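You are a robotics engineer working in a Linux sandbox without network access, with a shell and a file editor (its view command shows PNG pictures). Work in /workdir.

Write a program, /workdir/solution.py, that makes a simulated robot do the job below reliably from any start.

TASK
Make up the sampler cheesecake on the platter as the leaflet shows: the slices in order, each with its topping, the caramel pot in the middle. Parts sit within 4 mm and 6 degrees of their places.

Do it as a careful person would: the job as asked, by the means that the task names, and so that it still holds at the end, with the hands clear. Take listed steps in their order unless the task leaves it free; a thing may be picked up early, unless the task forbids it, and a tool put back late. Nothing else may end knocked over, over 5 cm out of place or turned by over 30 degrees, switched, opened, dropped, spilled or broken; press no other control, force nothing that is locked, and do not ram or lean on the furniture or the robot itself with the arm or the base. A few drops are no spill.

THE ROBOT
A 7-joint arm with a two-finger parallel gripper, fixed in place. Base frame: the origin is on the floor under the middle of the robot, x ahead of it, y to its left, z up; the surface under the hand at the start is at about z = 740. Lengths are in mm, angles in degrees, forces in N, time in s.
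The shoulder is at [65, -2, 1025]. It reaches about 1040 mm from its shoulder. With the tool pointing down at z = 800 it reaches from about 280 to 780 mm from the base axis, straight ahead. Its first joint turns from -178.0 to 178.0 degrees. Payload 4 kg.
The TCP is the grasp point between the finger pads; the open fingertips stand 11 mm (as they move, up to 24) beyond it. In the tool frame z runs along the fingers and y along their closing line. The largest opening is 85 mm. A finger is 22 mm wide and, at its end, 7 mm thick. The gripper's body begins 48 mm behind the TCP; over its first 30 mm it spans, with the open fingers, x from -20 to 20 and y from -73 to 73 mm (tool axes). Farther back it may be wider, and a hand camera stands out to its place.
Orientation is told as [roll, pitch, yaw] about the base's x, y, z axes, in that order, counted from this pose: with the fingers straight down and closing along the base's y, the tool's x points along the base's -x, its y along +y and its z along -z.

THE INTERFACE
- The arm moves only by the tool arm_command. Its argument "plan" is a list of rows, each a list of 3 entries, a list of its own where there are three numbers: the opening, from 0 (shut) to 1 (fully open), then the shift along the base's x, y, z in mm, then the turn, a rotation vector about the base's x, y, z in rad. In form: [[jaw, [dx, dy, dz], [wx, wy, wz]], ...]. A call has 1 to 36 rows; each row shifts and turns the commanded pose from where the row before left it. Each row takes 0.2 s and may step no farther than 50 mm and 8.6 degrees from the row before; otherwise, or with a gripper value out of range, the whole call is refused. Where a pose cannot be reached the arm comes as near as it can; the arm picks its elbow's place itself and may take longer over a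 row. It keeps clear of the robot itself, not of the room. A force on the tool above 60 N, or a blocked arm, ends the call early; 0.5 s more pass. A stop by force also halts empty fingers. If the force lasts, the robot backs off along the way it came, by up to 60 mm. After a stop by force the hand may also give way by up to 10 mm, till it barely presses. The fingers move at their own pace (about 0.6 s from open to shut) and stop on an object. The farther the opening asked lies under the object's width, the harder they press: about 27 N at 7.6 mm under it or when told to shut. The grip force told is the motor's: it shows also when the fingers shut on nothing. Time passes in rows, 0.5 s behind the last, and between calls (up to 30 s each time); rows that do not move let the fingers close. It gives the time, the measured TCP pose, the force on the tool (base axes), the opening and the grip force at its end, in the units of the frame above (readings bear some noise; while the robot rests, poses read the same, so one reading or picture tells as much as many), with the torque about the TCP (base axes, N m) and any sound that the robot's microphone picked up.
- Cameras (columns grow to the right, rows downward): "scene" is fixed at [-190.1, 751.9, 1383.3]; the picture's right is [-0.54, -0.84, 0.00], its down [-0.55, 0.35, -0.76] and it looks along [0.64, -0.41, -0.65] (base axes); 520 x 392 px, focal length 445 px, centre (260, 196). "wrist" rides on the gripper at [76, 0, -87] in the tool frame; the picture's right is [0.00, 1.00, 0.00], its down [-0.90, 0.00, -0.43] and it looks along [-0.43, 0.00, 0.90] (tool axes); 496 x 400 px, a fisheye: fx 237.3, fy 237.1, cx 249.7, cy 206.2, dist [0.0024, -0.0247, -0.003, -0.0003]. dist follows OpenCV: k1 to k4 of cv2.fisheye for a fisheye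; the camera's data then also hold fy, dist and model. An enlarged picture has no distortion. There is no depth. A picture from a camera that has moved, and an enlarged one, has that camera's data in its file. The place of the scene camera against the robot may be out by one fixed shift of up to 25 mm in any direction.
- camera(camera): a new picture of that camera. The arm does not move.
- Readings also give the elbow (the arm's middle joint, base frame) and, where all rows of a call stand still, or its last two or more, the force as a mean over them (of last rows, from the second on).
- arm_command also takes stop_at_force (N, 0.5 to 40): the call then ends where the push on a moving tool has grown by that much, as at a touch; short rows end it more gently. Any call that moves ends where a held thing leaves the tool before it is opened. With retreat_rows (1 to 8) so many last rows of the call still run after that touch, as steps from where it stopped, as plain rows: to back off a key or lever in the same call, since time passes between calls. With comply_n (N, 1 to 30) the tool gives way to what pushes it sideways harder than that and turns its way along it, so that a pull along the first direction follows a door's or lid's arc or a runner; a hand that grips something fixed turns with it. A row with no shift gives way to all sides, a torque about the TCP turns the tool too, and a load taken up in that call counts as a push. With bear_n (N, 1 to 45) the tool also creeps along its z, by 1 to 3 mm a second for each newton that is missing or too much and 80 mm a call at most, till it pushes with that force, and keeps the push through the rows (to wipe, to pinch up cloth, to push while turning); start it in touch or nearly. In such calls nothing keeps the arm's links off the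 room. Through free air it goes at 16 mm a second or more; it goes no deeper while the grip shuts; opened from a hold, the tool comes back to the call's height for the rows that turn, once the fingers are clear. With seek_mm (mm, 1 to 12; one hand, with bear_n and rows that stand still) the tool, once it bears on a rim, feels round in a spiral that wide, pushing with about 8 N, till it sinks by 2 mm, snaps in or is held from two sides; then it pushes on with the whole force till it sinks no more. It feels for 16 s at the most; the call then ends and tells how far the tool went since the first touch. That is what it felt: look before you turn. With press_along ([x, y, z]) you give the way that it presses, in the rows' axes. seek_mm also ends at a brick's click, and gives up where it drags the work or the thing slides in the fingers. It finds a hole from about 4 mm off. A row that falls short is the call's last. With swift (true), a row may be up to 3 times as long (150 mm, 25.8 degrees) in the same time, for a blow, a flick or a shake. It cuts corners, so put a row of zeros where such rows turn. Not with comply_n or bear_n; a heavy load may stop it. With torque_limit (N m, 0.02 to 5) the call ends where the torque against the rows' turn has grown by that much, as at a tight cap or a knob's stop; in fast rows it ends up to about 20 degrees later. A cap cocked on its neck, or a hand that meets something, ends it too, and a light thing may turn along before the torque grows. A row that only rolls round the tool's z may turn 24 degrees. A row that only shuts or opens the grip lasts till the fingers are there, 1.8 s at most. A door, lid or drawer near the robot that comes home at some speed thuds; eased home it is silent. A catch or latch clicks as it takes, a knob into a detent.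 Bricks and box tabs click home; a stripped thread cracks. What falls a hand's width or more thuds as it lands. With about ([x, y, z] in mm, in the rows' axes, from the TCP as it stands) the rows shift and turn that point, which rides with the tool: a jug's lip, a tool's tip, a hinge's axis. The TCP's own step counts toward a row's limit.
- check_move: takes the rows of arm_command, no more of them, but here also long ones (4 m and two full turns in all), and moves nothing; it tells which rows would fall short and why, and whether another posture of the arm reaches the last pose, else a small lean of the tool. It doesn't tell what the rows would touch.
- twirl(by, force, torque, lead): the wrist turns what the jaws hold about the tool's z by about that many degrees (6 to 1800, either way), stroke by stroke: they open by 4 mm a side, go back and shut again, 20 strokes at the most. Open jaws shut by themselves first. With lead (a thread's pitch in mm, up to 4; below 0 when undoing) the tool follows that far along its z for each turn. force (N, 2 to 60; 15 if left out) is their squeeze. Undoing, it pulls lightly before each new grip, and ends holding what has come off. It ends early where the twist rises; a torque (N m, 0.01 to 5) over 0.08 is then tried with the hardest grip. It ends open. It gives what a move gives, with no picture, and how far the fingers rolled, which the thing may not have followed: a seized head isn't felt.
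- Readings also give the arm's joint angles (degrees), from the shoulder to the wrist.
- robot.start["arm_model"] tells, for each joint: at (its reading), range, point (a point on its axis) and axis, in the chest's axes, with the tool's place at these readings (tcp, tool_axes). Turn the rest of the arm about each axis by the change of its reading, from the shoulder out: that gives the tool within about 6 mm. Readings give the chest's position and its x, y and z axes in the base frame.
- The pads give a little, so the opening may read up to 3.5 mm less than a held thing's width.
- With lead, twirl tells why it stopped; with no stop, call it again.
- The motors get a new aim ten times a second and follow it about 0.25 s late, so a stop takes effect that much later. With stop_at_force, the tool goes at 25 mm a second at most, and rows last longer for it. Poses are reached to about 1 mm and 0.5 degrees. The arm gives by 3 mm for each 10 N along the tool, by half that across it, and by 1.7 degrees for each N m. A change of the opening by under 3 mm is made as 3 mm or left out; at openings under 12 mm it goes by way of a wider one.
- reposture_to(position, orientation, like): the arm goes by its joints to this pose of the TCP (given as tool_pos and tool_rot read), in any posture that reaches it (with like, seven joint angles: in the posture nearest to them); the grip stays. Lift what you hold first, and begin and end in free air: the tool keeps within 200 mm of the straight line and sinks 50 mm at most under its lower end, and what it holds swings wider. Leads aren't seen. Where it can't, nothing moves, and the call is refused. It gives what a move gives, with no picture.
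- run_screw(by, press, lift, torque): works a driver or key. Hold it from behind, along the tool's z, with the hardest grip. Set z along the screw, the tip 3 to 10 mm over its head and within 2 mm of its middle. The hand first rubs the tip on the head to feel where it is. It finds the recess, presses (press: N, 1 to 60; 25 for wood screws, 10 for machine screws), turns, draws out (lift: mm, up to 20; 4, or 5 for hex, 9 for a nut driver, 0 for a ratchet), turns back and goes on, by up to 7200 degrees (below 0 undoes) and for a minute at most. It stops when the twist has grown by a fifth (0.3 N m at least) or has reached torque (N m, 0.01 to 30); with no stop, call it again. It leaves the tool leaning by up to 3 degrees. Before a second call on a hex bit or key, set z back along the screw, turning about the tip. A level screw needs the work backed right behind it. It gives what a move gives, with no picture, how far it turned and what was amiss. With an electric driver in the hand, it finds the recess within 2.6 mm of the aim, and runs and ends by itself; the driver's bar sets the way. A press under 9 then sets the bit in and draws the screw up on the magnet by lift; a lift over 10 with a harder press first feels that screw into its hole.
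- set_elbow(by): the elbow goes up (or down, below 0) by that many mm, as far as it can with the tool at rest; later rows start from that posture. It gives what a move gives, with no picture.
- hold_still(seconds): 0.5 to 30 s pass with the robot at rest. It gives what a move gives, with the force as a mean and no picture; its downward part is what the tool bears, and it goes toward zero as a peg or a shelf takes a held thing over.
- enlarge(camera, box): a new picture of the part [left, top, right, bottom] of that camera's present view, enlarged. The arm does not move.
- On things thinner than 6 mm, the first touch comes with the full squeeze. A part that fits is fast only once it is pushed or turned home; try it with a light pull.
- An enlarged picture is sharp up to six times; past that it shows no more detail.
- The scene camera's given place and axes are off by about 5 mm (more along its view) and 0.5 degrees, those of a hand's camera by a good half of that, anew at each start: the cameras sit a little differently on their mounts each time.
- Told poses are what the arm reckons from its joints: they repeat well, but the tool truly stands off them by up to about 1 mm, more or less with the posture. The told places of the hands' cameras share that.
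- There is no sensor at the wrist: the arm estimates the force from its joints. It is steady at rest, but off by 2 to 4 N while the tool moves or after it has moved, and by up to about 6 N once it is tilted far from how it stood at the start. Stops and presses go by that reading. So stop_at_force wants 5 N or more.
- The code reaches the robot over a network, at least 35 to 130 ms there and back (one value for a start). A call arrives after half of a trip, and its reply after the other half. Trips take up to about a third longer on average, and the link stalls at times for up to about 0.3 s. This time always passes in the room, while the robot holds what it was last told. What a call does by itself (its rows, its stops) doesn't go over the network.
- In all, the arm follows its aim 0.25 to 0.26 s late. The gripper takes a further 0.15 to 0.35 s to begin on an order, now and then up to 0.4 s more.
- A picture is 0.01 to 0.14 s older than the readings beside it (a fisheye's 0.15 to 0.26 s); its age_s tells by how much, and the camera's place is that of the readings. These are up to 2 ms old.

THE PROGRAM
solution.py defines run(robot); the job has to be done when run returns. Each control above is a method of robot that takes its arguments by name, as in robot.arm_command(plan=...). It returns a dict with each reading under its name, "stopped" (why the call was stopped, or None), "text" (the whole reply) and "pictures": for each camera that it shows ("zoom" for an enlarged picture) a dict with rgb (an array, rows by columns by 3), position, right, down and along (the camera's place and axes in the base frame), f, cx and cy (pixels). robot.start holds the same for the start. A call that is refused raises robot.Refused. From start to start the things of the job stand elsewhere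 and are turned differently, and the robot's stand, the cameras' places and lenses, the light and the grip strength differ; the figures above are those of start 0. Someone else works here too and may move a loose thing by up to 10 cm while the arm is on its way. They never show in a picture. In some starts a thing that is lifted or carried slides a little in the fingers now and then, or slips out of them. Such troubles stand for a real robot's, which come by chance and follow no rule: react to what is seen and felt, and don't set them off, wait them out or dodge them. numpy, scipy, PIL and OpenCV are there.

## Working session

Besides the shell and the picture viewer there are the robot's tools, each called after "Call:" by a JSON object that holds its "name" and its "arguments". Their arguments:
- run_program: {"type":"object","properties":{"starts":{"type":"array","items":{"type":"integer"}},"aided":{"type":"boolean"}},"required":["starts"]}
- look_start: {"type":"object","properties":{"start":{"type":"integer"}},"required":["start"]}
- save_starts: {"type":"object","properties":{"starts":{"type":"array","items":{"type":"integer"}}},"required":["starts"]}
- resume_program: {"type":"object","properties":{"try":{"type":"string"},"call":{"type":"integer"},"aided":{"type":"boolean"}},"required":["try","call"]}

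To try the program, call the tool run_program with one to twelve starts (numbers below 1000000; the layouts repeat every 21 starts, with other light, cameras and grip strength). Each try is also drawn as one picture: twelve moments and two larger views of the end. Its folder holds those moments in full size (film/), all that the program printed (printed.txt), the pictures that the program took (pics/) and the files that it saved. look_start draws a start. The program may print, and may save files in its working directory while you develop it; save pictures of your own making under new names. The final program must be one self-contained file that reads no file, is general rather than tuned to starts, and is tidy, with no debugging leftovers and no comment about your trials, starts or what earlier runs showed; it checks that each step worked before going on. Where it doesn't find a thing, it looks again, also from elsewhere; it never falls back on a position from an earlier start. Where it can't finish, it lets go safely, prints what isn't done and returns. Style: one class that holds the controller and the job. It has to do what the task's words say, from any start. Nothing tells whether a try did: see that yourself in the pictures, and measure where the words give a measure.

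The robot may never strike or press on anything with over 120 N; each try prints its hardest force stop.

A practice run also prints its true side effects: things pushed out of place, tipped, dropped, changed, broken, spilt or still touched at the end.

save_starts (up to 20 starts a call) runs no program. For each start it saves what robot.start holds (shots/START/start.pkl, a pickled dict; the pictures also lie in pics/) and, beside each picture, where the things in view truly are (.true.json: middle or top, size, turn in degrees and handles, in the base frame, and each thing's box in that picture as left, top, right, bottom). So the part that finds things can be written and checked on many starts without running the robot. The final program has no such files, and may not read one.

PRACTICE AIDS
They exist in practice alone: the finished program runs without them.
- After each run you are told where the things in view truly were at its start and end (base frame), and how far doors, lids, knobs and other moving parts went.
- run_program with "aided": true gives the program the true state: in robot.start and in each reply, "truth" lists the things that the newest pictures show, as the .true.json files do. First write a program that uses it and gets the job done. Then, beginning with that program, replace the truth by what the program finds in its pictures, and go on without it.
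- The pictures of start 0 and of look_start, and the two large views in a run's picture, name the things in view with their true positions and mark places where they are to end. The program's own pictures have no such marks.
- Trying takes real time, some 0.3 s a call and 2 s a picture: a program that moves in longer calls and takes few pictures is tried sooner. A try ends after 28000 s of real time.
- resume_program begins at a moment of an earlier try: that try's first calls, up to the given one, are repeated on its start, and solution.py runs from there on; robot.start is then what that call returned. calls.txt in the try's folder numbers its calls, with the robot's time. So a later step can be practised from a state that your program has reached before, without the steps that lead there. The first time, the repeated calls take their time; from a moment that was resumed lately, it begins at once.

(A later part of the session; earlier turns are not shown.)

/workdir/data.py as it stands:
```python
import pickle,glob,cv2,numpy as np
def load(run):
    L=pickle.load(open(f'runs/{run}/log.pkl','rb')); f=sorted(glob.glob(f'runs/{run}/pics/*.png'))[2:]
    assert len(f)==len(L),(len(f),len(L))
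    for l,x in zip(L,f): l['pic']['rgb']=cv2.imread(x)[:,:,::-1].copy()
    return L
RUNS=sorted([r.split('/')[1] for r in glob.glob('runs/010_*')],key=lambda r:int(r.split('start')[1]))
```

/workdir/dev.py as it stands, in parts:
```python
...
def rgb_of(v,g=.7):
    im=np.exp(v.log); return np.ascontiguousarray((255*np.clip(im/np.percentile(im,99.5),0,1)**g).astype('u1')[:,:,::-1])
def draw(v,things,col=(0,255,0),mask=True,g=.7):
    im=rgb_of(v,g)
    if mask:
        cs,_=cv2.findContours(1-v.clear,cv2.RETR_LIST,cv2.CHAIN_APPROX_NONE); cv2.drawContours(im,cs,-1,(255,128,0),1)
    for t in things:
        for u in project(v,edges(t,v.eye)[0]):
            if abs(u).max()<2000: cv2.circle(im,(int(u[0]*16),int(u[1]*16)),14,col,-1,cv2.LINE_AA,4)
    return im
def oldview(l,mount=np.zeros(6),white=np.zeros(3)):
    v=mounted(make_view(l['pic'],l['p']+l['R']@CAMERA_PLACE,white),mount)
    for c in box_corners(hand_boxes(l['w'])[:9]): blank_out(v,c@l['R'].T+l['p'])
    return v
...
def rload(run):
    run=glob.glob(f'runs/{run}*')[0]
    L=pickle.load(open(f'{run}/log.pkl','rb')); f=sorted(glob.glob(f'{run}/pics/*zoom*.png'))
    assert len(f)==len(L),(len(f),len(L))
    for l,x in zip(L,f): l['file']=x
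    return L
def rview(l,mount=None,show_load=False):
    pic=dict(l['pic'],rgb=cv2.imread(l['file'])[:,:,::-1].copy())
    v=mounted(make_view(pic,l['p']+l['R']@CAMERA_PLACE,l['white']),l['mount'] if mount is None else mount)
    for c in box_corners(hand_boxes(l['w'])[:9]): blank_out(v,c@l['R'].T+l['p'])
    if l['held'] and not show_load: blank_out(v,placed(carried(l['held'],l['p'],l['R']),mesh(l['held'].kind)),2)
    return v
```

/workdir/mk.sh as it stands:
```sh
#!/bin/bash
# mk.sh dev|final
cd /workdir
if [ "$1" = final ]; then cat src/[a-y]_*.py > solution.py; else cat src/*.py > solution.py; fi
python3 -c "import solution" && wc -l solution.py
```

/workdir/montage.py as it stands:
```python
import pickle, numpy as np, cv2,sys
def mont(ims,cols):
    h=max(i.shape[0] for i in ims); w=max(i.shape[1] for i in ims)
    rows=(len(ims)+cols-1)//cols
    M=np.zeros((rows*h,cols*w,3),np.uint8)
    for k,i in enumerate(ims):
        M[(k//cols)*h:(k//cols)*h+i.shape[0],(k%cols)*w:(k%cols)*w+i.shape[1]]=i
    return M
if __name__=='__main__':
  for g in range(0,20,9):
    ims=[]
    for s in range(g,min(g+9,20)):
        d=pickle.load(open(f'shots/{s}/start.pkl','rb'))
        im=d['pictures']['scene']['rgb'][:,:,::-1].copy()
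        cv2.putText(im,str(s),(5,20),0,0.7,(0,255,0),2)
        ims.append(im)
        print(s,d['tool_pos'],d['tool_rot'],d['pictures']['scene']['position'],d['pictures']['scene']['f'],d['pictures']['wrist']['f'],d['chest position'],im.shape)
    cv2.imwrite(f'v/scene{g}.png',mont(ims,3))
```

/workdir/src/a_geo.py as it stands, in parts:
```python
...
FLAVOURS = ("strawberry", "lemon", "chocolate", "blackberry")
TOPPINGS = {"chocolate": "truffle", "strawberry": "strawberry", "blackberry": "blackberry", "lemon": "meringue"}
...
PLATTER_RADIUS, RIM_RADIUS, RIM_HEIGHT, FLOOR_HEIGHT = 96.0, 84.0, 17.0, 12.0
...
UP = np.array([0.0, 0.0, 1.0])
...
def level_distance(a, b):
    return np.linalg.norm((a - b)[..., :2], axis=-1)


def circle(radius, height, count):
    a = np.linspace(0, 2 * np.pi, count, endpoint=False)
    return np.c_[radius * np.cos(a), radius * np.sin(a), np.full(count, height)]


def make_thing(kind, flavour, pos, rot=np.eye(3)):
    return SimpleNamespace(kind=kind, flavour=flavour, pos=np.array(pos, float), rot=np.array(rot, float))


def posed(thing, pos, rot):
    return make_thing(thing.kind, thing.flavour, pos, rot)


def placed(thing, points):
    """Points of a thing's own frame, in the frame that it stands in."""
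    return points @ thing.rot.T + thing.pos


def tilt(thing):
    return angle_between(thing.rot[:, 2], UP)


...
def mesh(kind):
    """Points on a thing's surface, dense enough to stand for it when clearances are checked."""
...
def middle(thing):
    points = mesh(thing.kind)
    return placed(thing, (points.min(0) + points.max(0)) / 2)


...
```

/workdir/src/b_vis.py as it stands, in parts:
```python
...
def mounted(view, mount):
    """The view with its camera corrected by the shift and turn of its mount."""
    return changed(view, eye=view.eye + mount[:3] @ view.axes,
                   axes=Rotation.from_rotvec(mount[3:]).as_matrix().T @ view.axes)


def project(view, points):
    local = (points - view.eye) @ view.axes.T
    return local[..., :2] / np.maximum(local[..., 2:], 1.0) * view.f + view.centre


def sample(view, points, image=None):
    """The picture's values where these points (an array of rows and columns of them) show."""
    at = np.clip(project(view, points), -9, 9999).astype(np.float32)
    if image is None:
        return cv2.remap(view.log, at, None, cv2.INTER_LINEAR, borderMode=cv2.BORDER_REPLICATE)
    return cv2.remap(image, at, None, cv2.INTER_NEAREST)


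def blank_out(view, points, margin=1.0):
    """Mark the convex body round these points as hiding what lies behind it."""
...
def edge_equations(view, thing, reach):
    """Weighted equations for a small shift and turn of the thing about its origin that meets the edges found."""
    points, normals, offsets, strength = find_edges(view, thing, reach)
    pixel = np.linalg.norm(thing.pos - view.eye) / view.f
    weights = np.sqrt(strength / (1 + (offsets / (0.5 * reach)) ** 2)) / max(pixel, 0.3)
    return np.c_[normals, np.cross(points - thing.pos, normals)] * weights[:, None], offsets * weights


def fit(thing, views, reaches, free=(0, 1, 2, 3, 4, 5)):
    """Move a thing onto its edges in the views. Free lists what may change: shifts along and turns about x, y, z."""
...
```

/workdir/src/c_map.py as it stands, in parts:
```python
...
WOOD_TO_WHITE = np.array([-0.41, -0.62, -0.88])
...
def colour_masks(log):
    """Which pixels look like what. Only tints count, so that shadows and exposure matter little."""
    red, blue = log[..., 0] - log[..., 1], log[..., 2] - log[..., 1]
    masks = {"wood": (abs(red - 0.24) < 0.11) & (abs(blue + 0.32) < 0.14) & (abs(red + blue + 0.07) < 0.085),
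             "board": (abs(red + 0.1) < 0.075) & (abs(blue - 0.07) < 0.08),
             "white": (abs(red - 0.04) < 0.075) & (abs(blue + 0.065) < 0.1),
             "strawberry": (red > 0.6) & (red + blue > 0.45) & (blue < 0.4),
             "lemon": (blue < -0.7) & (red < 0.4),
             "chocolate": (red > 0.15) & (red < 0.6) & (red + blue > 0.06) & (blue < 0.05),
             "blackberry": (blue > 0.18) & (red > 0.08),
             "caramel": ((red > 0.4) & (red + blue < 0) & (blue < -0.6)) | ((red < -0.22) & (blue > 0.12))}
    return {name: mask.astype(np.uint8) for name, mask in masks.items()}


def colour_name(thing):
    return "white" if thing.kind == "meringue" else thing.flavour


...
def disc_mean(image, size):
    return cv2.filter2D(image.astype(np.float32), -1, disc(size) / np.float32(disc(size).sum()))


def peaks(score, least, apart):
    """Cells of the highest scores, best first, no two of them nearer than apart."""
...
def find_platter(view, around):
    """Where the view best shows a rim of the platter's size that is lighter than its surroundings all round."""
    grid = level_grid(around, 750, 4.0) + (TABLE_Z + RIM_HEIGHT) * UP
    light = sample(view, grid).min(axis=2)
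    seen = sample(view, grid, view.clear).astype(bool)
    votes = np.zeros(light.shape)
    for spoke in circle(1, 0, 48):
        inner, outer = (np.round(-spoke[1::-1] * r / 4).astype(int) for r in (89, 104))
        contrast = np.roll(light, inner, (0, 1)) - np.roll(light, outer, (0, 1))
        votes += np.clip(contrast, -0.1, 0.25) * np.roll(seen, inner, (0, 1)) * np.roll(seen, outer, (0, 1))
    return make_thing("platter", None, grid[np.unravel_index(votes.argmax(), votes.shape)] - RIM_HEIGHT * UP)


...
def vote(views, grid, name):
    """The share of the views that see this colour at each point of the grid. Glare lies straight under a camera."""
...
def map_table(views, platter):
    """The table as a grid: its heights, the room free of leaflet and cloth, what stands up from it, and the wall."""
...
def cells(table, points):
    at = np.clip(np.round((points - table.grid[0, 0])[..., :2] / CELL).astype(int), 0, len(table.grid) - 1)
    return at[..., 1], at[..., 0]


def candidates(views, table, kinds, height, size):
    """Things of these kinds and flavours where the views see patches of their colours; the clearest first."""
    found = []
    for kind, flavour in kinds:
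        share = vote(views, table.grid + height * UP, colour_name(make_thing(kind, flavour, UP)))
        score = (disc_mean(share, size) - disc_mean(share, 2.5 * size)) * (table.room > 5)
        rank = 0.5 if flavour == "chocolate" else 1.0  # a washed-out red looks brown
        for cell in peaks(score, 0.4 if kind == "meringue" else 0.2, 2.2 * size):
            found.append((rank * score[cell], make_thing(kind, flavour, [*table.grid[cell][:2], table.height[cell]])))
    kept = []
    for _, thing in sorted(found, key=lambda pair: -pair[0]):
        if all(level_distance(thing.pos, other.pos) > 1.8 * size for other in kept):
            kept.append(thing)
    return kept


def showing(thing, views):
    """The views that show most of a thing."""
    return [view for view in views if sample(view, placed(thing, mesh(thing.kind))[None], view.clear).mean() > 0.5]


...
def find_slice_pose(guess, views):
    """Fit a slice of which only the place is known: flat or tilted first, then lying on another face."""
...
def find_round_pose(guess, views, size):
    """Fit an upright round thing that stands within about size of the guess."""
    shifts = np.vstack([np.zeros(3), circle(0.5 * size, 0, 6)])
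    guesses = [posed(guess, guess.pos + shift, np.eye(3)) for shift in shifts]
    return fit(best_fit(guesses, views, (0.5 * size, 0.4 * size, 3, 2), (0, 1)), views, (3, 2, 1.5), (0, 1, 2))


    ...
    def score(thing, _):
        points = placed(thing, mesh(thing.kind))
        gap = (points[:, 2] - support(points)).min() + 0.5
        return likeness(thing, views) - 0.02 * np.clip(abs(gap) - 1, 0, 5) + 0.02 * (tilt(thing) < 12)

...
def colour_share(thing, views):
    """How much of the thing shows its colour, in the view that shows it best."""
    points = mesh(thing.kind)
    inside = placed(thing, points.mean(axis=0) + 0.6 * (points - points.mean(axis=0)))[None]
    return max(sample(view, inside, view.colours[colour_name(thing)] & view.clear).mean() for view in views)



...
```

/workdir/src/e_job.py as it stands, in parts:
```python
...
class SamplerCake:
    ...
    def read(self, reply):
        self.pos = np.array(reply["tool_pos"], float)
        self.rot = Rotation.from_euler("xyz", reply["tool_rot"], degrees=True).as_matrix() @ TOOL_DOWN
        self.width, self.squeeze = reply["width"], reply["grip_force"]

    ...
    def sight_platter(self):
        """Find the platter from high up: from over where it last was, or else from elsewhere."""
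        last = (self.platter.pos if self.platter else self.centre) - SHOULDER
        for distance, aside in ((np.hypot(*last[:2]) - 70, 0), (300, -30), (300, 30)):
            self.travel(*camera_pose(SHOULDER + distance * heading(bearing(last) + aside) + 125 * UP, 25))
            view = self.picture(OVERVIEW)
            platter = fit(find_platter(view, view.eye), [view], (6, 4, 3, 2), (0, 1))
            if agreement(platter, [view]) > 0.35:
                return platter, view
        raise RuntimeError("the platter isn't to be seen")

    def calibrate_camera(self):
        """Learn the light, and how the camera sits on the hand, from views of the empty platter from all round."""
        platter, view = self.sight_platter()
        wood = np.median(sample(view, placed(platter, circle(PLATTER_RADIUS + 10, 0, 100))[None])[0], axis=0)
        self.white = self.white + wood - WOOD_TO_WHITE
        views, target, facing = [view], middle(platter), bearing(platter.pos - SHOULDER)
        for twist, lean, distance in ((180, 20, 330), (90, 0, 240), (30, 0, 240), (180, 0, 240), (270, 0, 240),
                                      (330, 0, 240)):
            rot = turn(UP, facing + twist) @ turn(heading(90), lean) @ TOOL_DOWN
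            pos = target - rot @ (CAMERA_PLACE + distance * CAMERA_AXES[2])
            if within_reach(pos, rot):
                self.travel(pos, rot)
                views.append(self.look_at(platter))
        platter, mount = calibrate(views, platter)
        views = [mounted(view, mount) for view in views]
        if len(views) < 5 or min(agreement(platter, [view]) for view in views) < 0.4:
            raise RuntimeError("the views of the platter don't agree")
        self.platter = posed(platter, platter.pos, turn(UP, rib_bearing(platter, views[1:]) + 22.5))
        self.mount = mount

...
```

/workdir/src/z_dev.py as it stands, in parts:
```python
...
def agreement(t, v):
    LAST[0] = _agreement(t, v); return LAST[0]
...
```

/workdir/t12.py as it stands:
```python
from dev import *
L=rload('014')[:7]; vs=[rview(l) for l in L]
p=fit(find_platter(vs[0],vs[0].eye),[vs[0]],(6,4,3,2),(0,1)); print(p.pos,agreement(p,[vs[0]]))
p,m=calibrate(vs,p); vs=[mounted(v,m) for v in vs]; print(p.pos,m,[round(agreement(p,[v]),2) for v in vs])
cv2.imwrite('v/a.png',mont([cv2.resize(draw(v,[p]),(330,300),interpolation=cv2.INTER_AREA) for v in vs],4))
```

View /workdir/v/a.png

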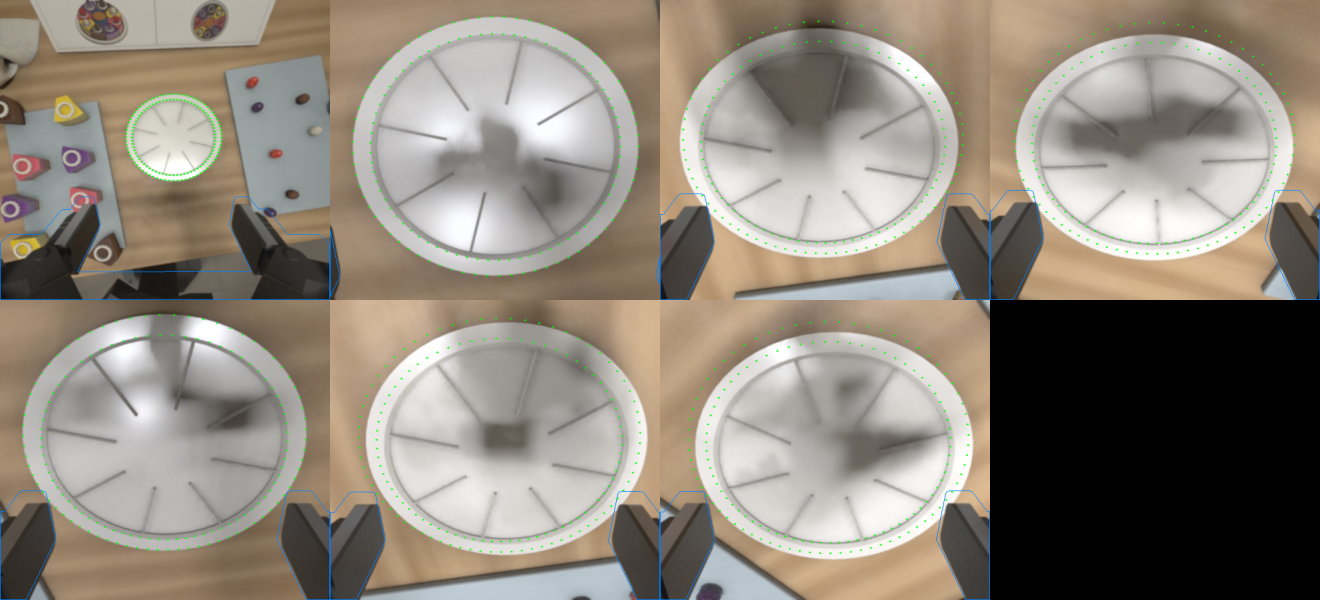

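```bash
cd /workdir && python3 - <<'EOF'
p='src/b_vis.py'; s=open(p).read()
a=s.index('def calibrate'); s=s[:a].rstrip()+'\n'; open(p,'w').write(s)
p='src/c_map.py'; s=open(p).read()
s=s.replace('''    return make_thing("platter", None, grid[np.unravel_index(votes.argmax(), votes.shape)] - RIM_HEIGHT * UP)
''','''    guess = make_thing("platter", None, grid[np.unravel_index(votes.argmax(), votes.shape)] - RIM_HEIGHT * UP)
    return fit(guess, [view], (6, 4, 3, 2), (0, 1))


def calibrate(views, platter):
    """The platter's place and the camera's mount that best suit views of the platter from all round."""
    prior, mount = np.diag([0.01] * 2 + [1 / 3 ** 2] * 3 + [1 / 0.006 ** 2] * 3), np.zeros(6)
    for step, reach in enumerate((3, 3, 3, 2, 1.5, 1, 1)):
        rows, offsets = [], []
        for view in [mounted(view, mount) for view in views]:
            seen = find_platter(view, platter.pos) if step == 0 else platter
            equations, offset = edge_equations(view, seen, reach)
            shifts = equations[:, :3]
            turns = equations[:, 3:] + np.cross(seen.pos - view.eye, shifts)
            rows.append(np.c_[shifts[:, :2], -shifts @ view.axes.T, -turns @ view.axes.T])
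            offsets.append(offset + shifts @ (seen.pos - platter.pos))
        rows = np.vstack(rows)
        change = np.linalg.solve(rows.T @ rows + prior, rows.T @ np.concatenate(offsets) - prior @ np.r_[0, 0, mount])
        platter, mount = posed(platter, platter.pos + [*change[:2], 0], platter.rot), mount + change[2:]
    return platter, mount
''')
open(p,'w').write(s)
p='src/e_job.py'; s=open(p).read()
s=s.replace("platter = fit(find_platter(view, view.eye), [view], (6, 4, 3, 2), (0, 1))","platter = find_platter(view, view.eye)")
open(p,'w').write(s)
EOF
sed -i '$d' t12.py; python3 t12.py; ./mk.sh dev
```

```text
[528.12 308.42 740.  ] 0.6665002910170544
[531.91 312.94 740.  ] [-1.14 -1.08 -3.66  0.01 -0.   -0.  ] [np.float64(0.73), np.float64(0.76), np.float64(0.71), np.float64(0.71), np.float64(0.74), np.float64(0.72), np.float64(0.72)]
1272 solution.py
```

Call:
{"name": "run_program", "arguments": {"starts": [2], "aided": true}}

```text
start 2: the program ran to its end; ended at 298 s after 175 calls; force stops 0; side effects: none; picture: runs/015_start2/film.png
truly, at the start (base frame, mm): ribbed platter middle [532.0, 313.0, 748.0], turned 43.0 degrees; strawberry cheesecake slice middle [325.0, 377.0, 771.0], turned 135.0 degrees; lemon cheesecake slice middle [180.0, 408.0, 771.0], turned 154.0 degrees; chocolate cheesecake slice middle [383.0, 615.0, 771.0], turned -36.0 degrees; blackberry cheesecake slice middle [387.0, 439.0, 771.0], turned 135.0 degrees; strawberry cheesecake slice middle [320.0, 505.0, 771.0], turned 135.0 degrees; lemon cheesecake slice middle [460.0, 513.0, 771.0], turned -127.0 degrees; chocolate cheesecake slice middle [255.0, 278.0, 771.0], turned 79.0 degrees; blackberry cheesecake slice middle [234.0, 473.0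, 771.0], turned 129.0 degrees; strawberry middle [720.0, 253.0, 763.0], turned -39.0 degrees; meringue middle [706.0, 89.0, 763.0], turned -123.0 degrees; truffle middle [564.0, 47.0, 761.0], turned 34.0 degrees; blackberry middle [507.0, 60.0, 761.0], turned 159.0 degrees; strawberry middle [619.0, 125.0, 763.0], turned -96.0 degrees; meringue middle [668.0, -41.0, 753.0], turned 133.0 degrees; truffle middle [748.0, 150.0, 761.0], turned 43.0 degrees
truly, at the end (base frame, mm): ribbed platter middle [532.0, 313.0, 748.0], turned 43.0 degrees; strawberry cheesecake slice middle [325.0, 377.0, 771.0], turned 135.0 degrees; lemon cheesecake slice middle [180.0, 408.0, 771.0], turned 154.0 degrees; chocolate cheesecake slice middle [383.0, 615.0, 771.0], turned -36.0 degrees; blackberry cheesecake slice middle [393.0, 501.0, 771.0], turned 132.0 degrees; strawberry cheesecake slice middle [320.0, 505.0, 771.0], turned 135.0 degrees; lemon cheesecake slice middle [460.0, 513.0, 771.0], turned -127.0 degrees; chocolate cheesecake slice middle [255.0, 278.0, 771.0], turned 79.0 degrees; blackberry cheesecake slice middle [234.0, 473.0, 771.0], turned 129.0 degrees; strawberry middle [720.0, 253.0, 763.0], turned -39.0 degrees; meringue middle [706.0, 89.0, 763.0], turned -123.0 degrees; truffle middle [564.0, 47.0, 761.0], turned 34.0 degrees; blackberry middle [507.0, 60.0, 761.0], turned 159.0 degrees; strawberry middle [619.0, 125.0, 763.0], turned -96.0 degrees; meringue middle [668.0, -41.0, 753.0], turned 133.0 degrees; truffle middle [748.0, 150.0, 761.0], turned 43.0 degrees
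Looking again, as the fingers shut on nothing.
Looking again, as the arm fell short.
Looking again, as the arm fell short.
Looking again, as the arm fell short.
seated 0 pictures 78 real 200s cpu 18s
```

```bash
cd /workdir && cut -c1-170 runs/015_start2/events.txt; tail -32 runs/015_start2/calls.txt | cut -c1-200
```

```text
[16 p7 t34] calibrated [531.9 312.9 740. ] [-0.8 -0.8 -3.7] [ 0.6 -0.1 -0.1] d=[-0.1 -0.1  0.5] tilt 0/0 dyaw 0.5
[40 p19 t75] inspect caramel pot [784.   71.7 738.2] None 0.38 
[46 p22 t87] inspect blackberry slice [386.5 438.4 749.8] tilt 0 z 750.0 0.81 d=[-0.5 -0.2 -0.3] tilt 0/0 dyaw 0.1
[52 p25 t97] inspect blackberry slice [234.1 472.4 749.5] tilt 0 z 750.0 0.80 d=[-0.3 -0.1 -0.3] tilt 0/0 dyaw -0.2
[58 p28 t106] inspect lemon slice [179.2 407.8 748.1] tilt 0 z 750.0 0.78 d=[-0.2 -0.5 -0.3] tilt 0/0 dyaw 0.2
[64 p31 t115] inspect lemon slice [460.8 512.3 749.5] tilt 0 z 750.0 0.79 d=[ 0.1  0.1 -0.3] tilt 0/0 dyaw -0.0
[70 p34 t126] inspect strawberry slice [319.5 505.1 749.3] tilt 0 z 750.0 0.79 d=[ 0.1  0.1 -0.3] tilt 0/0 dyaw 0.2
[76 p37 t134] inspect strawberry slice [324.6 376.5 749.7] tilt 0 z 750.0 0.80 d=[-0.3  0.1 -0.3] tilt 0/0 dyaw 0.0
[82 p40 t146] inspect chocolate slice [383.5 616.3 748.5] tilt 0 z 750.0 0.71 d=[-0.1  0.2 -0.3] tilt 0/0 dyaw -0.3
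[88 p43 t156] inspect chocolate slice [252.9 276.7 748.7] tilt 0 z 750.0 0.69 d=[-0.1  0.5 -0.3] tilt 0/0 dyaw 0.1
[94 p46 t168] inspect blackberry [682.  213.  749.2] tilt 0 z 750.0 0.75 d=[174.5 154.4   0.5] tilt 0/0 
[100 p49 t176] inspect blackberry [507.1  59.4 749.5] tilt 0 z 750.0 0.70 d=[-0.2  0.1  0.5] tilt 0/0 
[106 p52 t186] inspect strawberry [620.1 125.  749.7] tilt 0 z 750.0 0.79 d=[-0.2  0.2  0.5] tilt 0/0 
[112 p55 t196] inspect strawberry [720.6 252.9 749.5] tilt 0 z 750.0 0.80 d=[-0.1  0.6  0.5] tilt 0/0 
[118 p58 t204] inspect meringue [705.8  89.  748.2] tilt 0 z 750.0 0.68 d=[-0.4  0.6  0. ] tilt 0/0 
[124 p61 t217] inspect meringue [424.3 685.3 740.5] None 0.19 
[130 p64 t229] inspect truffle [564.4  46.3 749.3] tilt 0 z 750.0 0.76 d=[ 0.9 -0.4 -0.4] tilt 0/0 
[136 p67 t239] inspect truffle [748.8 149.9 749.6] tilt 0 z 750.0 0.68 d=[-0.1  0.4 -0.4] tilt 0/0 
[136 p67 t239] survey 15 right -45.0 wall 507
[136 p67 t239] hold strawberry slice slant 0 pos [-3.  -0.  32.5] polar [569.  252.1] lean 0
[138 p68 t246]    confirm strawberry slice [-0.4  0. ] -0.1 a=0.74 d=[-0.3  0.1 -0.3] tilt 0/0 dyaw 0.1
[140 p69 t249]    confirm strawberry slice [0.3 0.1] -0.1 a=0.74 d=[-0.   0.1 -0.3] tilt 0/0 dyaw 0.0
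[149 p69 t261] grip RAISED the fingers shut on nothing
[158 p73 t277] platter [532.1 313.2 740. ] d=[0.1 0.2 0.5] tilt 0/0 dyaw 0.5
[169 p78 t291] survey RAISED the arm fell short
[171 p78 t293] locate_platter RAISED the arm fell short
[173 p78 t295] locate_platter RAISED the arm fell short
144 254.2 s arm_command
145 255.6 s arm_command
146 257.0 s arm_command
147 258.4 s arm_command
148 259.7 s arm_command
149 261.1 s arm_command
150 263.1 s arm_command
151 267.9 s arm_command
152 267.9 s enlarge
153 270.9 s arm_command
154 270.9 s enlarge
155 273.9 s arm_command
156 274.0 s enlarge
157 276.8 s arm_command
158 276.8 s enlarge
159 280.1 s arm_command
160 280.1 s enlarge
161 282.5 s arm_command
162 282.6 s enlarge
163 284.9 s arm_command
164 285.0 s enlarge
165 287.4 s arm_command
166 287.5 s enlarge
167 289.9 s arm_command
168 289.9 s enlarge
169 291.1 s arm_command
170 292.3 s arm_command
171 293.2 s arm_command
172 294.4 s arm_command
173 295.4 s arm_command
174 296.6 s arm_command
175 297.7 s arm_command
```

```bash
cd /workdir && cat > t13.py <<'EOF'
from dev import *
L=rload('015')
last=None
for i,l in enumerate(L):
    for t in l['truth']:
        if t['name'].startswith('blackberry ch') and t['centre'][0]>300:
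            if t['centre']!=last: print(i,l['n'],l['t'],l['p'],t['centre'],t['yaw']); last=t['centre']
            li=i
            if i>60: print('  seen',i,l['p'],l['t'])
print([(i,l['w']) for i,l in enumerate(L)][66:])
vs=[rview(l) for l in L[16:19]]
p=make_thing('pot','caramel',[786,71,746.])
for z in (740,746):
    p.pos[2]=z; f=fit(p,vs,(5,4,3,2,1.5,1,1)); print(f.pos,tilt(f),agreement(f,vs),colour_share(f,vs))
print([t for t in L[16]['truth']])
cv2.imwrite('v/a.png',mont([cv2.resize(draw(v,[f]),(400,400),interpolation=cv2.INTER_AREA) for v in vs],3))
EOF
python3 t13.py | cut -c1-900; ls runs/015_start2; sed -n 1,3p runs/015_start2/calls.txt
```

```text
0 4 11.1 [ 430.7  265.5 1039.7] [387.0, 439.0, 771.0] 135.0
  seen 61 [611.9  50.8 905.5] 222.7
  seen 62 [412.7 133.3 888.4] 225.7
  seen 63 [430.5 -66.9 887.4] 228.6
  seen 64 [649.9 256.  889.1] 233.3
  seen 65 [580.3 113.3 864.5] 235.9
  seen 66 [702.5  12.  887.7] 238.7
67 138 246.0 [317.9 506.9 833.9] [393.0, 501.0, 771.0] 132.0
  seen 67 [317.9 506.9 833.9] 246.0
  seen 68 [318.1 507.1 782. ] 249.3
  seen 69 [ 447.1  256.2 1037.6] 267.9
  seen 70 [571.4 339.4 894.2] 270.9
  seen 71 [354.6 319.6 876.6] 273.9
  seen 72 [469.5 147.1 877. ] 276.8
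  seen 73 [ 491.7  -46.4 1038.7] 280.1
  seen 74 [ 402.1   70.2 1040.1] 282.5
  seen 75 [ 315.9  183.5 1038.6] 284.9
  seen 76 [ 236.6  300.9 1038.6] 287.4
  seen 77 [ 155.7  423.3 1039.1] 289.9
[(66, 85.1), (67, 66.4), (68, 66.0), (69, 62.0), (70, 62.0), (71, 62.0), (72, 62.0), (73, 62.0), (74, 62.0), (75, 62.0), (76, 62.0), (77, 62.0)]
[786.33  69.88 742.87] 1.6218167929551022 0.35344785753977426 0.9166666666666666
[782.42  74.37 745.16] 10.329269724843412 0.5045233903281795 0.9583333333333334
[{'name': 'ribbed platter', 'centre': [532.0, 313.0, 748.0], 'size': [192.0, 192.0, 17.0], 'yaw': 43.0, 'tilt': 0, 'foot_top_z': [740.0, 757.0]}, {'name': 'strawberry cheesecake slice', 'centre': [325.0, 377.0, 771.0], 'size': [50.0, 58.0, 41.0], 'yaw': 135.0, 'tilt': 0, 'foot_top_z': [750.0, 791.0]}, {'name': 'lemon cheesecake slice', 'centre': [180.0, 408.0, 771.0], 'size': [50.0, 58.0, 41.0], 'yaw': 154.0, 'tilt': 0, 'foot_top_z': [750.0, 791.0]}, {'name': 'chocolate cheesecake slice', 'centre': [383.0, 615.0, 771.0], 'size': [50.0, 58.0, 41.0], 'yaw': -36.0, 'tilt': 0, 'foot_top_z': [750.0, 791.0]}, {'name': 'blackberry cheesecake slice', 'centre': [387.0, 439.0, 771.0], 'size': [50.0, 58.0, 41.0], 'yaw': 135.0, 'tilt': 0, 'foot_top_z': [750.0, 791.0]}, {'name': 'strawberry cheesecake slice', 'centre': [320.0, 505.0, 771.0], 'size': [50.0, 58.0, 41.0], 'yaw': 135.0, 'tilt': 0, 'foot_
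calls.txt
events.txt
film
film.png
log.pkl
pics
printed.txt
solution.py
state.pkl
1 1.2 s arm_command
2 8.9 s reposture_to
3 11.1 s arm_command
```

View /workdir/v/a.png

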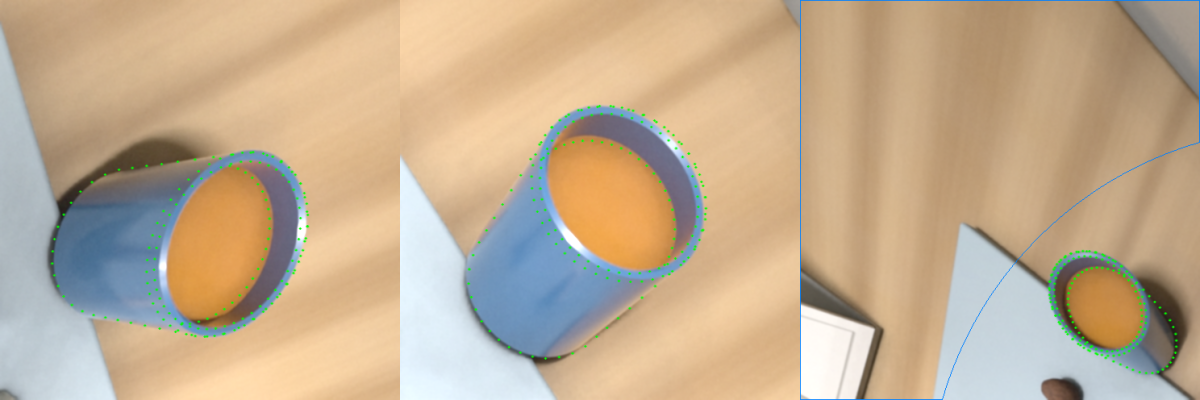

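```bash
cd /workdir && cat > t14.py <<'EOF'
from dev import *
L=rload('015'); S=pickle.load(open('runs/015_start2/state.pkl','rb'))
vs=[rview(l) for l in L[7:16]]; p=L[8]['platter']; T=map_table(vs,p)
for v in vs:
    for t in [p]+[t for t in L[40]['loose']]: blank_out(v,placed(t,mesh(t.kind)),3)
share=vote(vs,T.grid+16*UP,'white'); score=(disc_mean(share,8)-disc_mean(share,20))*(T.room>5)
for c in peaks(score,.1,18): print(T.grid[c],round(score[c],2))
X=np.array([668,-41,755.]); ims=[]
for v in vs:
    u=project(v,X); 
    if 30<u[0]<v.log.shape[1]-30 and 30<u[1]<v.log.shape[0]-30:
        u=u.astype(int); l=v.log[u[1],u[0]]; print(u,l[0]-l[1],l[2]-l[1],l[1],level_distance(X,v.eye))
        ims.append(cv2.resize(rgb_of(v)[u[1]-30:u[1]+30,u[0]-30:u[0]+30],(200,200)))
im=np.zeros(T.room.shape+(3,),'u1'); im[T.room>0]=(80,130,180); im[T.height>741]=(170,150,120); im[cells(T,T.clutter[T.clutter[:,2]<741])]=255; im[share>.3]=(0,255,255)
print(vs[0].log.shape)
cv2.imwrite('v/a.png',np.vstack([cv2.resize(mont([cv2.resize(draw(v,[]),(300,300),interpolation=cv2.INTER_AREA) for v in vs]+[cv2.resize(im[::-1],(300,300),interpolation=cv2.INTER_AREA)],5),(1500,600))]))
EOF
python3 t14.py | head -30
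```

```text
[705.93  88.95 740.  ] 0.64
[423.93 678.95 740.  ] 0.43
[249.93 272.95 740.  ] 0.32
[559.93 618.95 740.  ] 0.31
[799.93 296.95 740.  ] 0.3
[665.93 -37.05 740.  ] 0.29
[273.93 258.95 740.  ] 0.29
[737.93 380.95 740.  ] 0.29
[447.93 674.95 740.  ] 0.28
[247.93 304.95 740.  ] 0.27
[465.93 668.95 740.  ] 0.24
[749.93 364.95 740.  ] 0.23
[621.93 534.95 740.  ] 0.23
[725.93 396.95 740.  ] 0.23
[647.93 730.95 740.  ] 0.23
[499.93 660.95 740.  ] 0.22
[255.93 508.95 740.  ] 0.22
[139.93 396.95 740.  ] 0.22
[613.93 -57.05 740.  ] 0.22
[215.93 308.95 740.  ] 0.22
[605.93 558.95 740.  ] 0.21
[483.93  70.95 740.  ] 0.21
[315.93 570.95 740.  ] 0.21
[1019.93  120.95  740.  ] 0.21
[151.93 372.95 740.  ] 0.21
[177.93 346.95 740.  ] 0.21
[189.93 444.95 740.  ] 0.2
[329.93 306.95 740.  ] 0.2
[411.93 584.95 740.  ] 0.2
[349.93 604.95 740.  ] 0.2
```

View /workdir/v/a.png

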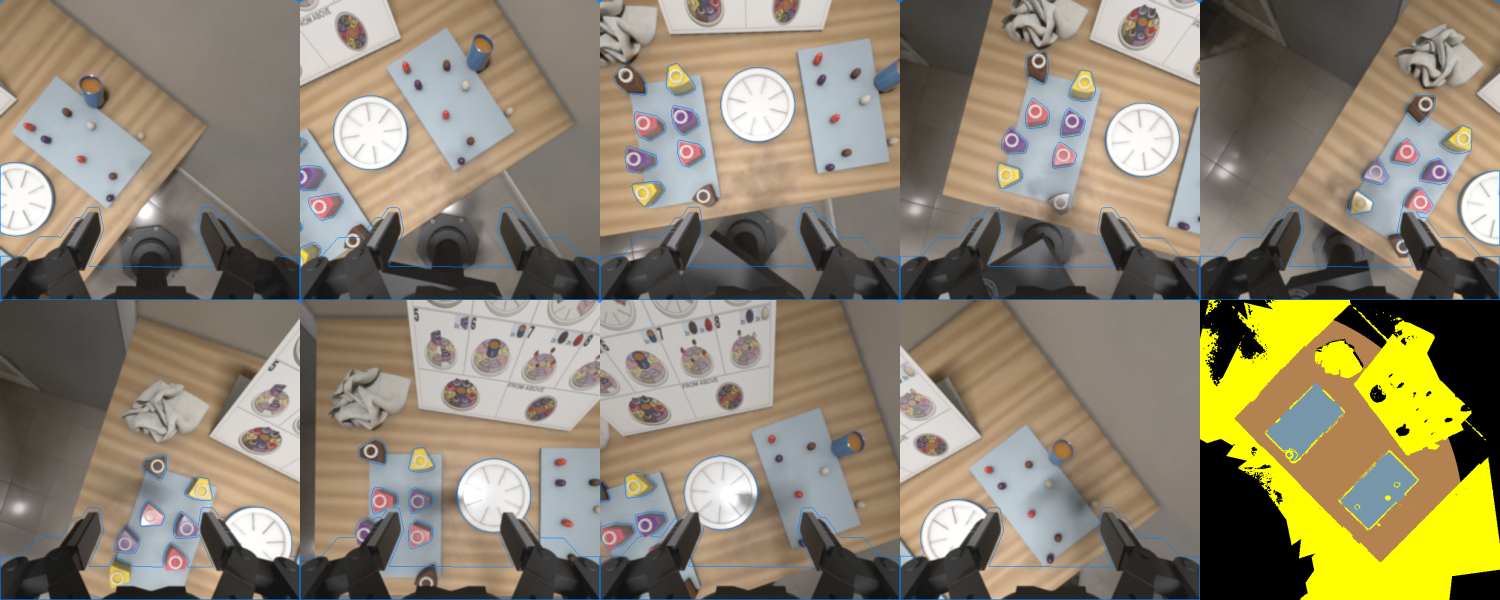

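```bash
cd /workdir && cat > t15.py <<'EOF'
from dev import *
M=pickle.load(open('mounts.pkl','rb'))
def sets():
    for run in RUNS:
        L=load(run); v=oldview(L[0],M[run]); p=find_platter(v,v.eye)
        white=np.median(sample(v,(placed(p,circle(106,0,100)))[None])[0],0)-WOOD_TO_WHITE
        yield run,[oldview(l,M[run],white) for l in L if l['tag']=='survey'],p,list({(t['name'],round(t['centre'][0]/3),round(t['centre'][1]/3)):t for l in L[::-1] for t in l['truth']}.values())
    L=rload('015'); yield '015',[rview(l) for l in L[7:16]],L[8]['platter'],list({(t['name'],round(t['centre'][0]/3),round(t['centre'][1]/3)):t for l in L[:16] for t in l['truth']}.values())
if __name__=='__main__':
  for run,vs,p,T in sets():
    for t in T:
        if t['name']=='meringue':
            X=np.array(t['centre']); o=[]
            for v in vs:
                if sample(v,X[None,None],v.clear)[0,0] and level_distance(X,v.eye)>70:
                    c=sample(v,(X+circle(3,0,6))[None])[0].mean(0); r=np.median(sample(v,(X+circle(22,-12,24))[None])[0],0)
                    o.append([c[0]-c[1],c[2]-c[1],c[1]-r[1],c[2]-r[2],c[0]-r[0],r[0]-r[1],r[2]-r[1]])
            o=np.array(o); print(run[-7:],t['foot_top_z'][0],t['tilt'],len(o),o.mean(0),o.std(0)[:4])
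EOF
python3 t15.py | head -30
```

```text
_start0 750.0 0 2 [ 0.06 -0.13  0.08 -0.08  0.22 -0.09  0.03] [0.01 0.   0.06 0.07]
_start0 740.0 0 1 [ 0.08 -0.17  0.24  0.4   0.17  0.15 -0.34] [0. 0. 0. 0.]
_start3 750.0 0 3 [ 0.05 -0.11  0.13 -0.04  0.28 -0.11  0.06] [0.   0.   0.07 0.07]
_start3 750.0 0 2 [ 0.09 -0.17  0.14  0.19  0.15  0.08 -0.22] [0.01 0.01 0.1  0.07]
_start7 750.0 0 4 [ 0.04 -0.1   0.09 -0.07  0.23 -0.1   0.06] [0.01 0.   0.06 0.05]/workdir/t15.py:18: RuntimeWarning: Mean of empty slice.
  o=np.array(o); print(run[-7:],t['foot_top_z'][0],t['tilt'],len(o),o.mean(0),o.std(0)[:4])
numpy/_core/_methods.py:144: RuntimeWarning: invalid value encountered in scalar divide
  ret = ret.dtype.type(ret / rcount)
numpy/_core/_methods.py:222: RuntimeWarning: Degrees of freedom <= 0 for slice
  ret = _var(a, axis=axis, dtype=dtype, out=out, ddof=ddof,
numpy/_core/_methods.py:180: RuntimeWarning: invalid value encountered in divide
  arrmean = um.true_divide(arrmean, div, out=arrmean,
numpy/_core/_methods.py:214: RuntimeWarning: invalid value encountered in scalar divide
  ret = ret.dtype.type(ret / rcount)
Traceback (most recent call last):
  File "/workdir/t15.py", line 18, in <module>
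    o=np.array(o); print(run[-7:],t['foot_top_z'][0],t['tilt'],len(o),o.mean(0),o.std(0)[:4])
                                                                                ~~~~~~~~^^^^
IndexError: invalid index to scalar variable.
```

```bash
cd /workdir && sed -i 's/o=np.array(o); print(/o=np.array(o); len(o) and print(/' t15.py && python3 t15.py 2>&1 | head -30
```

```text
_start0 750.0 0 2 [ 0.06 -0.13  0.08 -0.08  0.22 -0.09  0.03] [0.01 0.   0.06 0.07]
_start0 740.0 0 1 [ 0.08 -0.17  0.24  0.4   0.17  0.15 -0.34] [0. 0. 0. 0.]
_start3 750.0 0 3 [ 0.05 -0.11  0.13 -0.04  0.28 -0.11  0.06] [0.   0.   0.07 0.07]
_start3 750.0 0 2 [ 0.09 -0.17  0.14  0.19  0.15  0.08 -0.22] [0.01 0.01 0.1  0.07]
_start7 750.0 0 4 [ 0.04 -0.1   0.09 -0.07  0.23 -0.1   0.06] [0.01 0.   0.06 0.05]
start10 736.0 90 3 [ 0.04 -0.13  0.53  0.73  0.41  0.17 -0.32] [0.   0.   0.02 0.03]
start10 740.0 0 1 [ 0.09 -0.17  0.22  0.37  0.11  0.21 -0.32] [0. 0. 0. 0.]
start11 750.0 0 2 [ 0.04 -0.09  0.17  0.02  0.31 -0.1   0.06] [0.   0.   0.01 0.01]
start11 740.0 0 1 [ 0.1  -0.15  0.29  0.38  0.18  0.21 -0.24] [0. 0. 0. 0.]
start13 730.0 116 3 [ 0.07 -0.11  0.37  0.57  0.21  0.23 -0.31] [0.01 0.01 0.06 0.04]
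start13 740.0 0 2 [ 0.1  -0.17  0.16  0.29  0.08  0.19 -0.3 ] [0.01 0.01 0.06 0.07]
start15 750.0 0 3 [ 0.06 -0.1   0.11 -0.04  0.25 -0.08  0.05] [0.   0.   0.02 0.03]
start15 740.0 0 1 [ 0.13 -0.19  0.29  0.39  0.16  0.25 -0.29] [0. 0. 0. 0.]
start16 738.0 90 2 [ 0.09 -0.15  0.49  0.64  0.34  0.24 -0.3 ] [0.01 0.01 0.   0.01]
start16 750.0 0 4 [ 0.07 -0.12  0.07 -0.09  0.21 -0.07  0.04] [0.   0.   0.04 0.05]
015 750.0 0 4 [ 0.06 -0.11  0.13 -0.03  0.28 -0.09  0.05] [0.   0.   0.02 0.02]
015 740.0 0 5 [ 0.1  -0.16  0.22  0.36  0.13  0.18 -0.3 ] [0.01 0.01 0.02 0.06]
```

```bash
cd /workdir && python3 - <<'EOF'
p='src/c_map.py'; s=open(p).read()
s=s.replace('''             "strawberry": (red > 0.6)''','''             "cream": (abs(red - 0.075) < 0.075) & (abs(blue + 0.14) < 0.085),
             "strawberry": (red > 0.6)''')
s=s.replace('return "white" if thing.kind == "meringue"','return "cream" if thing.kind == "meringue"')
s=s.replace("peaks(score, 0.4 if kind == \"meringue\" else 0.2, 2.2 * size)","peaks(score, 0.25, 2.2 * size)")
s=s.replace("found.append((rank * score[cell], make_thing(kind, flavour, [*table.grid[cell][:2], table.height[cell]])))","found.append((rank * score[cell], make_thing(kind, flavour, [*table.grid[cell][:2], table.height[cell]])))\n            found[-1][1].score = score[cell]")
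open(p,'w').write(s)
EOF
cat > t16.py <<'EOF'
from t15 import *
for run,vs,p,truth in sets():
    T=map_table(vs,p)
    def rep(th,c,s):
        t=min(truth,key=lambda t:np.linalg.norm(middle(th)-t['centre'])+1000*('board' in t['name'])); d=middle(th)-t['centre']
        ok=(th.flavour in t['name'] if th.kind in('slice','pot') else th.kind==t['name']) and np.linalg.norm(d)<8
        return f"{th.kind[:2]}{c.score:.2f}/{s:.2f}".replace('0.','.') if ok else f"[{th.kind[:2]}{c.score:.2f}/{s:.2f}]".replace('0.','.')
    for v in vs: blank_out(v,placed(p,mesh('platter')),3)
    out=[];found=[]
    for c in candidates(vs,T,[('slice',f) for f in FLAVOURS]+[('pot','caramel')],35,24):
        w=showing(c,vs) or vs; f=find_slice_pose(c,w) if c.kind=='slice' else find_round_pose(c,w,16); out.append(rep(f,c,agreement(f,w))); found+=[f]*(out[-1][0]!='[' or c.kind=='pot')
    for f in found:
        for v in vs: blank_out(v,placed(f,mesh(f.kind)),3)
    out.append('|')
    for c in candidates(vs,T,[(k,f) for f,k in TOPPINGS.items()],16,8):
        w=showing(c,vs) or vs; f=find_round_pose(c,w,8); out.append(rep(f,c,agreement(f,w))); found.append(f)
    print(run[-7:],*out)
EOF
python3 t16.py 2>&1 | cut -c1-420
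```

```text
_start0 po.59/.41 sl.50/.68 sl.48/.67 sl.48/.79 sl.43/.74 sl.40/.72 sl.39/.71 sl.38/.66 sl.38/.64 | st.77/.58 me.74/.66 bl.72/.75 bl.71/.65 st.71/.55 me.70/.48 [me.42/.36] [me.41/.45] tr.73/.82 tr.72/.76 [me.36/.29] [me.30/.27] [me.30/.27] [me.29/.25] [me.28/.26]
_start3 [po.66/.45] sl.53/.74 [sl.48/.60] [sl.45/.76] sl.43/.79 sl.38/.73 sl.33/.65 sl.44/.64 sl.33/.72 | me.75/.63 bl.74/.62 [bl.74/.76] st.73/.57 st.68/.70 me.68/.57 tr.76/.87 tr.73/.84 [me.36/.22] [me.34/.33] [me.30/.25] [me.28/.31] [me.26/.30] [me.25/.31]
_start7 [po.65/.40] sl.53/.68 sl.51/.70 sl.50/.62 sl.42/.71 sl.40/.69 sl.36/.69 sl.31/.65 sl.26/.58 | me.76/.58 me.75/.38 st.75/.61 st.74/.62 [bl.73/.71] bl.73/.74 tr.72/.78 tr.63/.73 [me.30/.33] [me.29/.33] [me.29/.27]
start10 sl.50/.69 [po.48/.37] sl.47/.70 sl.41/.76 sl.41/.70 sl.37/.66 sl.32/.76 sl.37/.70 | me.79/.45 st.74/.52 bl.74/.66 st.71/.55 [bl.70/.68] me.65/.55 [me.40/.36] tr.74/.76 tr.65/.84 [me.31/.23] [me.30/.37] [me.29/.51] [me.28/.23] [me.26/.25] [me.26/.36] [me.26/.33] [tr.32/.54] [tr.26/.34]
start11 sl.41/.75 sl.41/.78 [sl.38/.67] sl.38/.71 [po.36/.41] sl.42/.63 [sl.35/.66] | me.77/.41 [bl.76/.50] me.75/.67 st.73/.48 bl.73/.65 st.72/.62 [me.59/.28] [me.58/.48] [me.53/.39] [me.51/.29] [me.48/.27] [me.47/.26] [me.40/.46] tr.74/.82 tr.71/.75 [me.31/.41] [me.31/.36] [me.30/.28] [me.30/.24] [me.29/.29] [me.28/.38] [me.28/.33] [me.27/.27] [me.26/.38] [tr.47/.40] [tr.34/.41] [tr.29/.37] [tr.28/.49]
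start13 sl.51/.67 sl.44/.64 sl.42/.64 [po.42/.33] sl.41/.72 sl.39/.77 sl.35/.65 sl.46/.62 sl.35/.67 | st.75/.47 bl.72/.62 st.72/.44 me.70/.45 bl.69/.45 [me.66/.63] [me.40/.35] tr.75/.80 [me.36/.44] tr.67/.76 [me.27/.17]
start15 [po.59/.50] sl.53/.73 [sl.48/.58] sl.48/.69 sl.47/.75 sl.41/.72 sl.37/.78 sl.46/.69 [sl.44/.54] | bl.76/.69 [bl.75/.75] st.74/.54 me.74/.68 me.73/.50 st.72/.66 [me.34/.42] tr.66/.82 tr.66/.82 [me.32/.38] [me.27/.34] [me.25/.21] [tr.44/.41] [tr.43/.39] [tr.33/.48] [tr.32/.47] [tr.25/.43]
start16 po.56/.50 sl.47/.77 sl.42/.65 sl.40/.72 sl.38/.72 sl.33/.70 sl.31/.67 sl.51/.61 [sl.28/.52] | bl.77/.58 bl.75/.60 me.74/.64 st.72/.53 st.66/.57 me.65/.48 [me.41/.48] tr.76/.75 [me.38/.20] [me.37/.26] tr.73/.74 [me.33/.35] [me.28/.35] [me.27/.22] [me.27/.22] [me.27/.13] [me.26/.18] [tr.50/.44] [tr.27/.43]
015 [po.56/.45] sl.49/.67 sl.47/.70 sl.38/.66 sl.37/.68 sl.33/.72 sl.28/.74 sl.36/.66 sl.35/.66 | me.74/.69 [bl.70/.73] bl.69/.68 st.68/.60 st.68/.68 me.64/.52 tr.73/.71 [me.35/.46] tr.69/.76 [me.28/.58] [me.26/.34] [me.25/.50]
```

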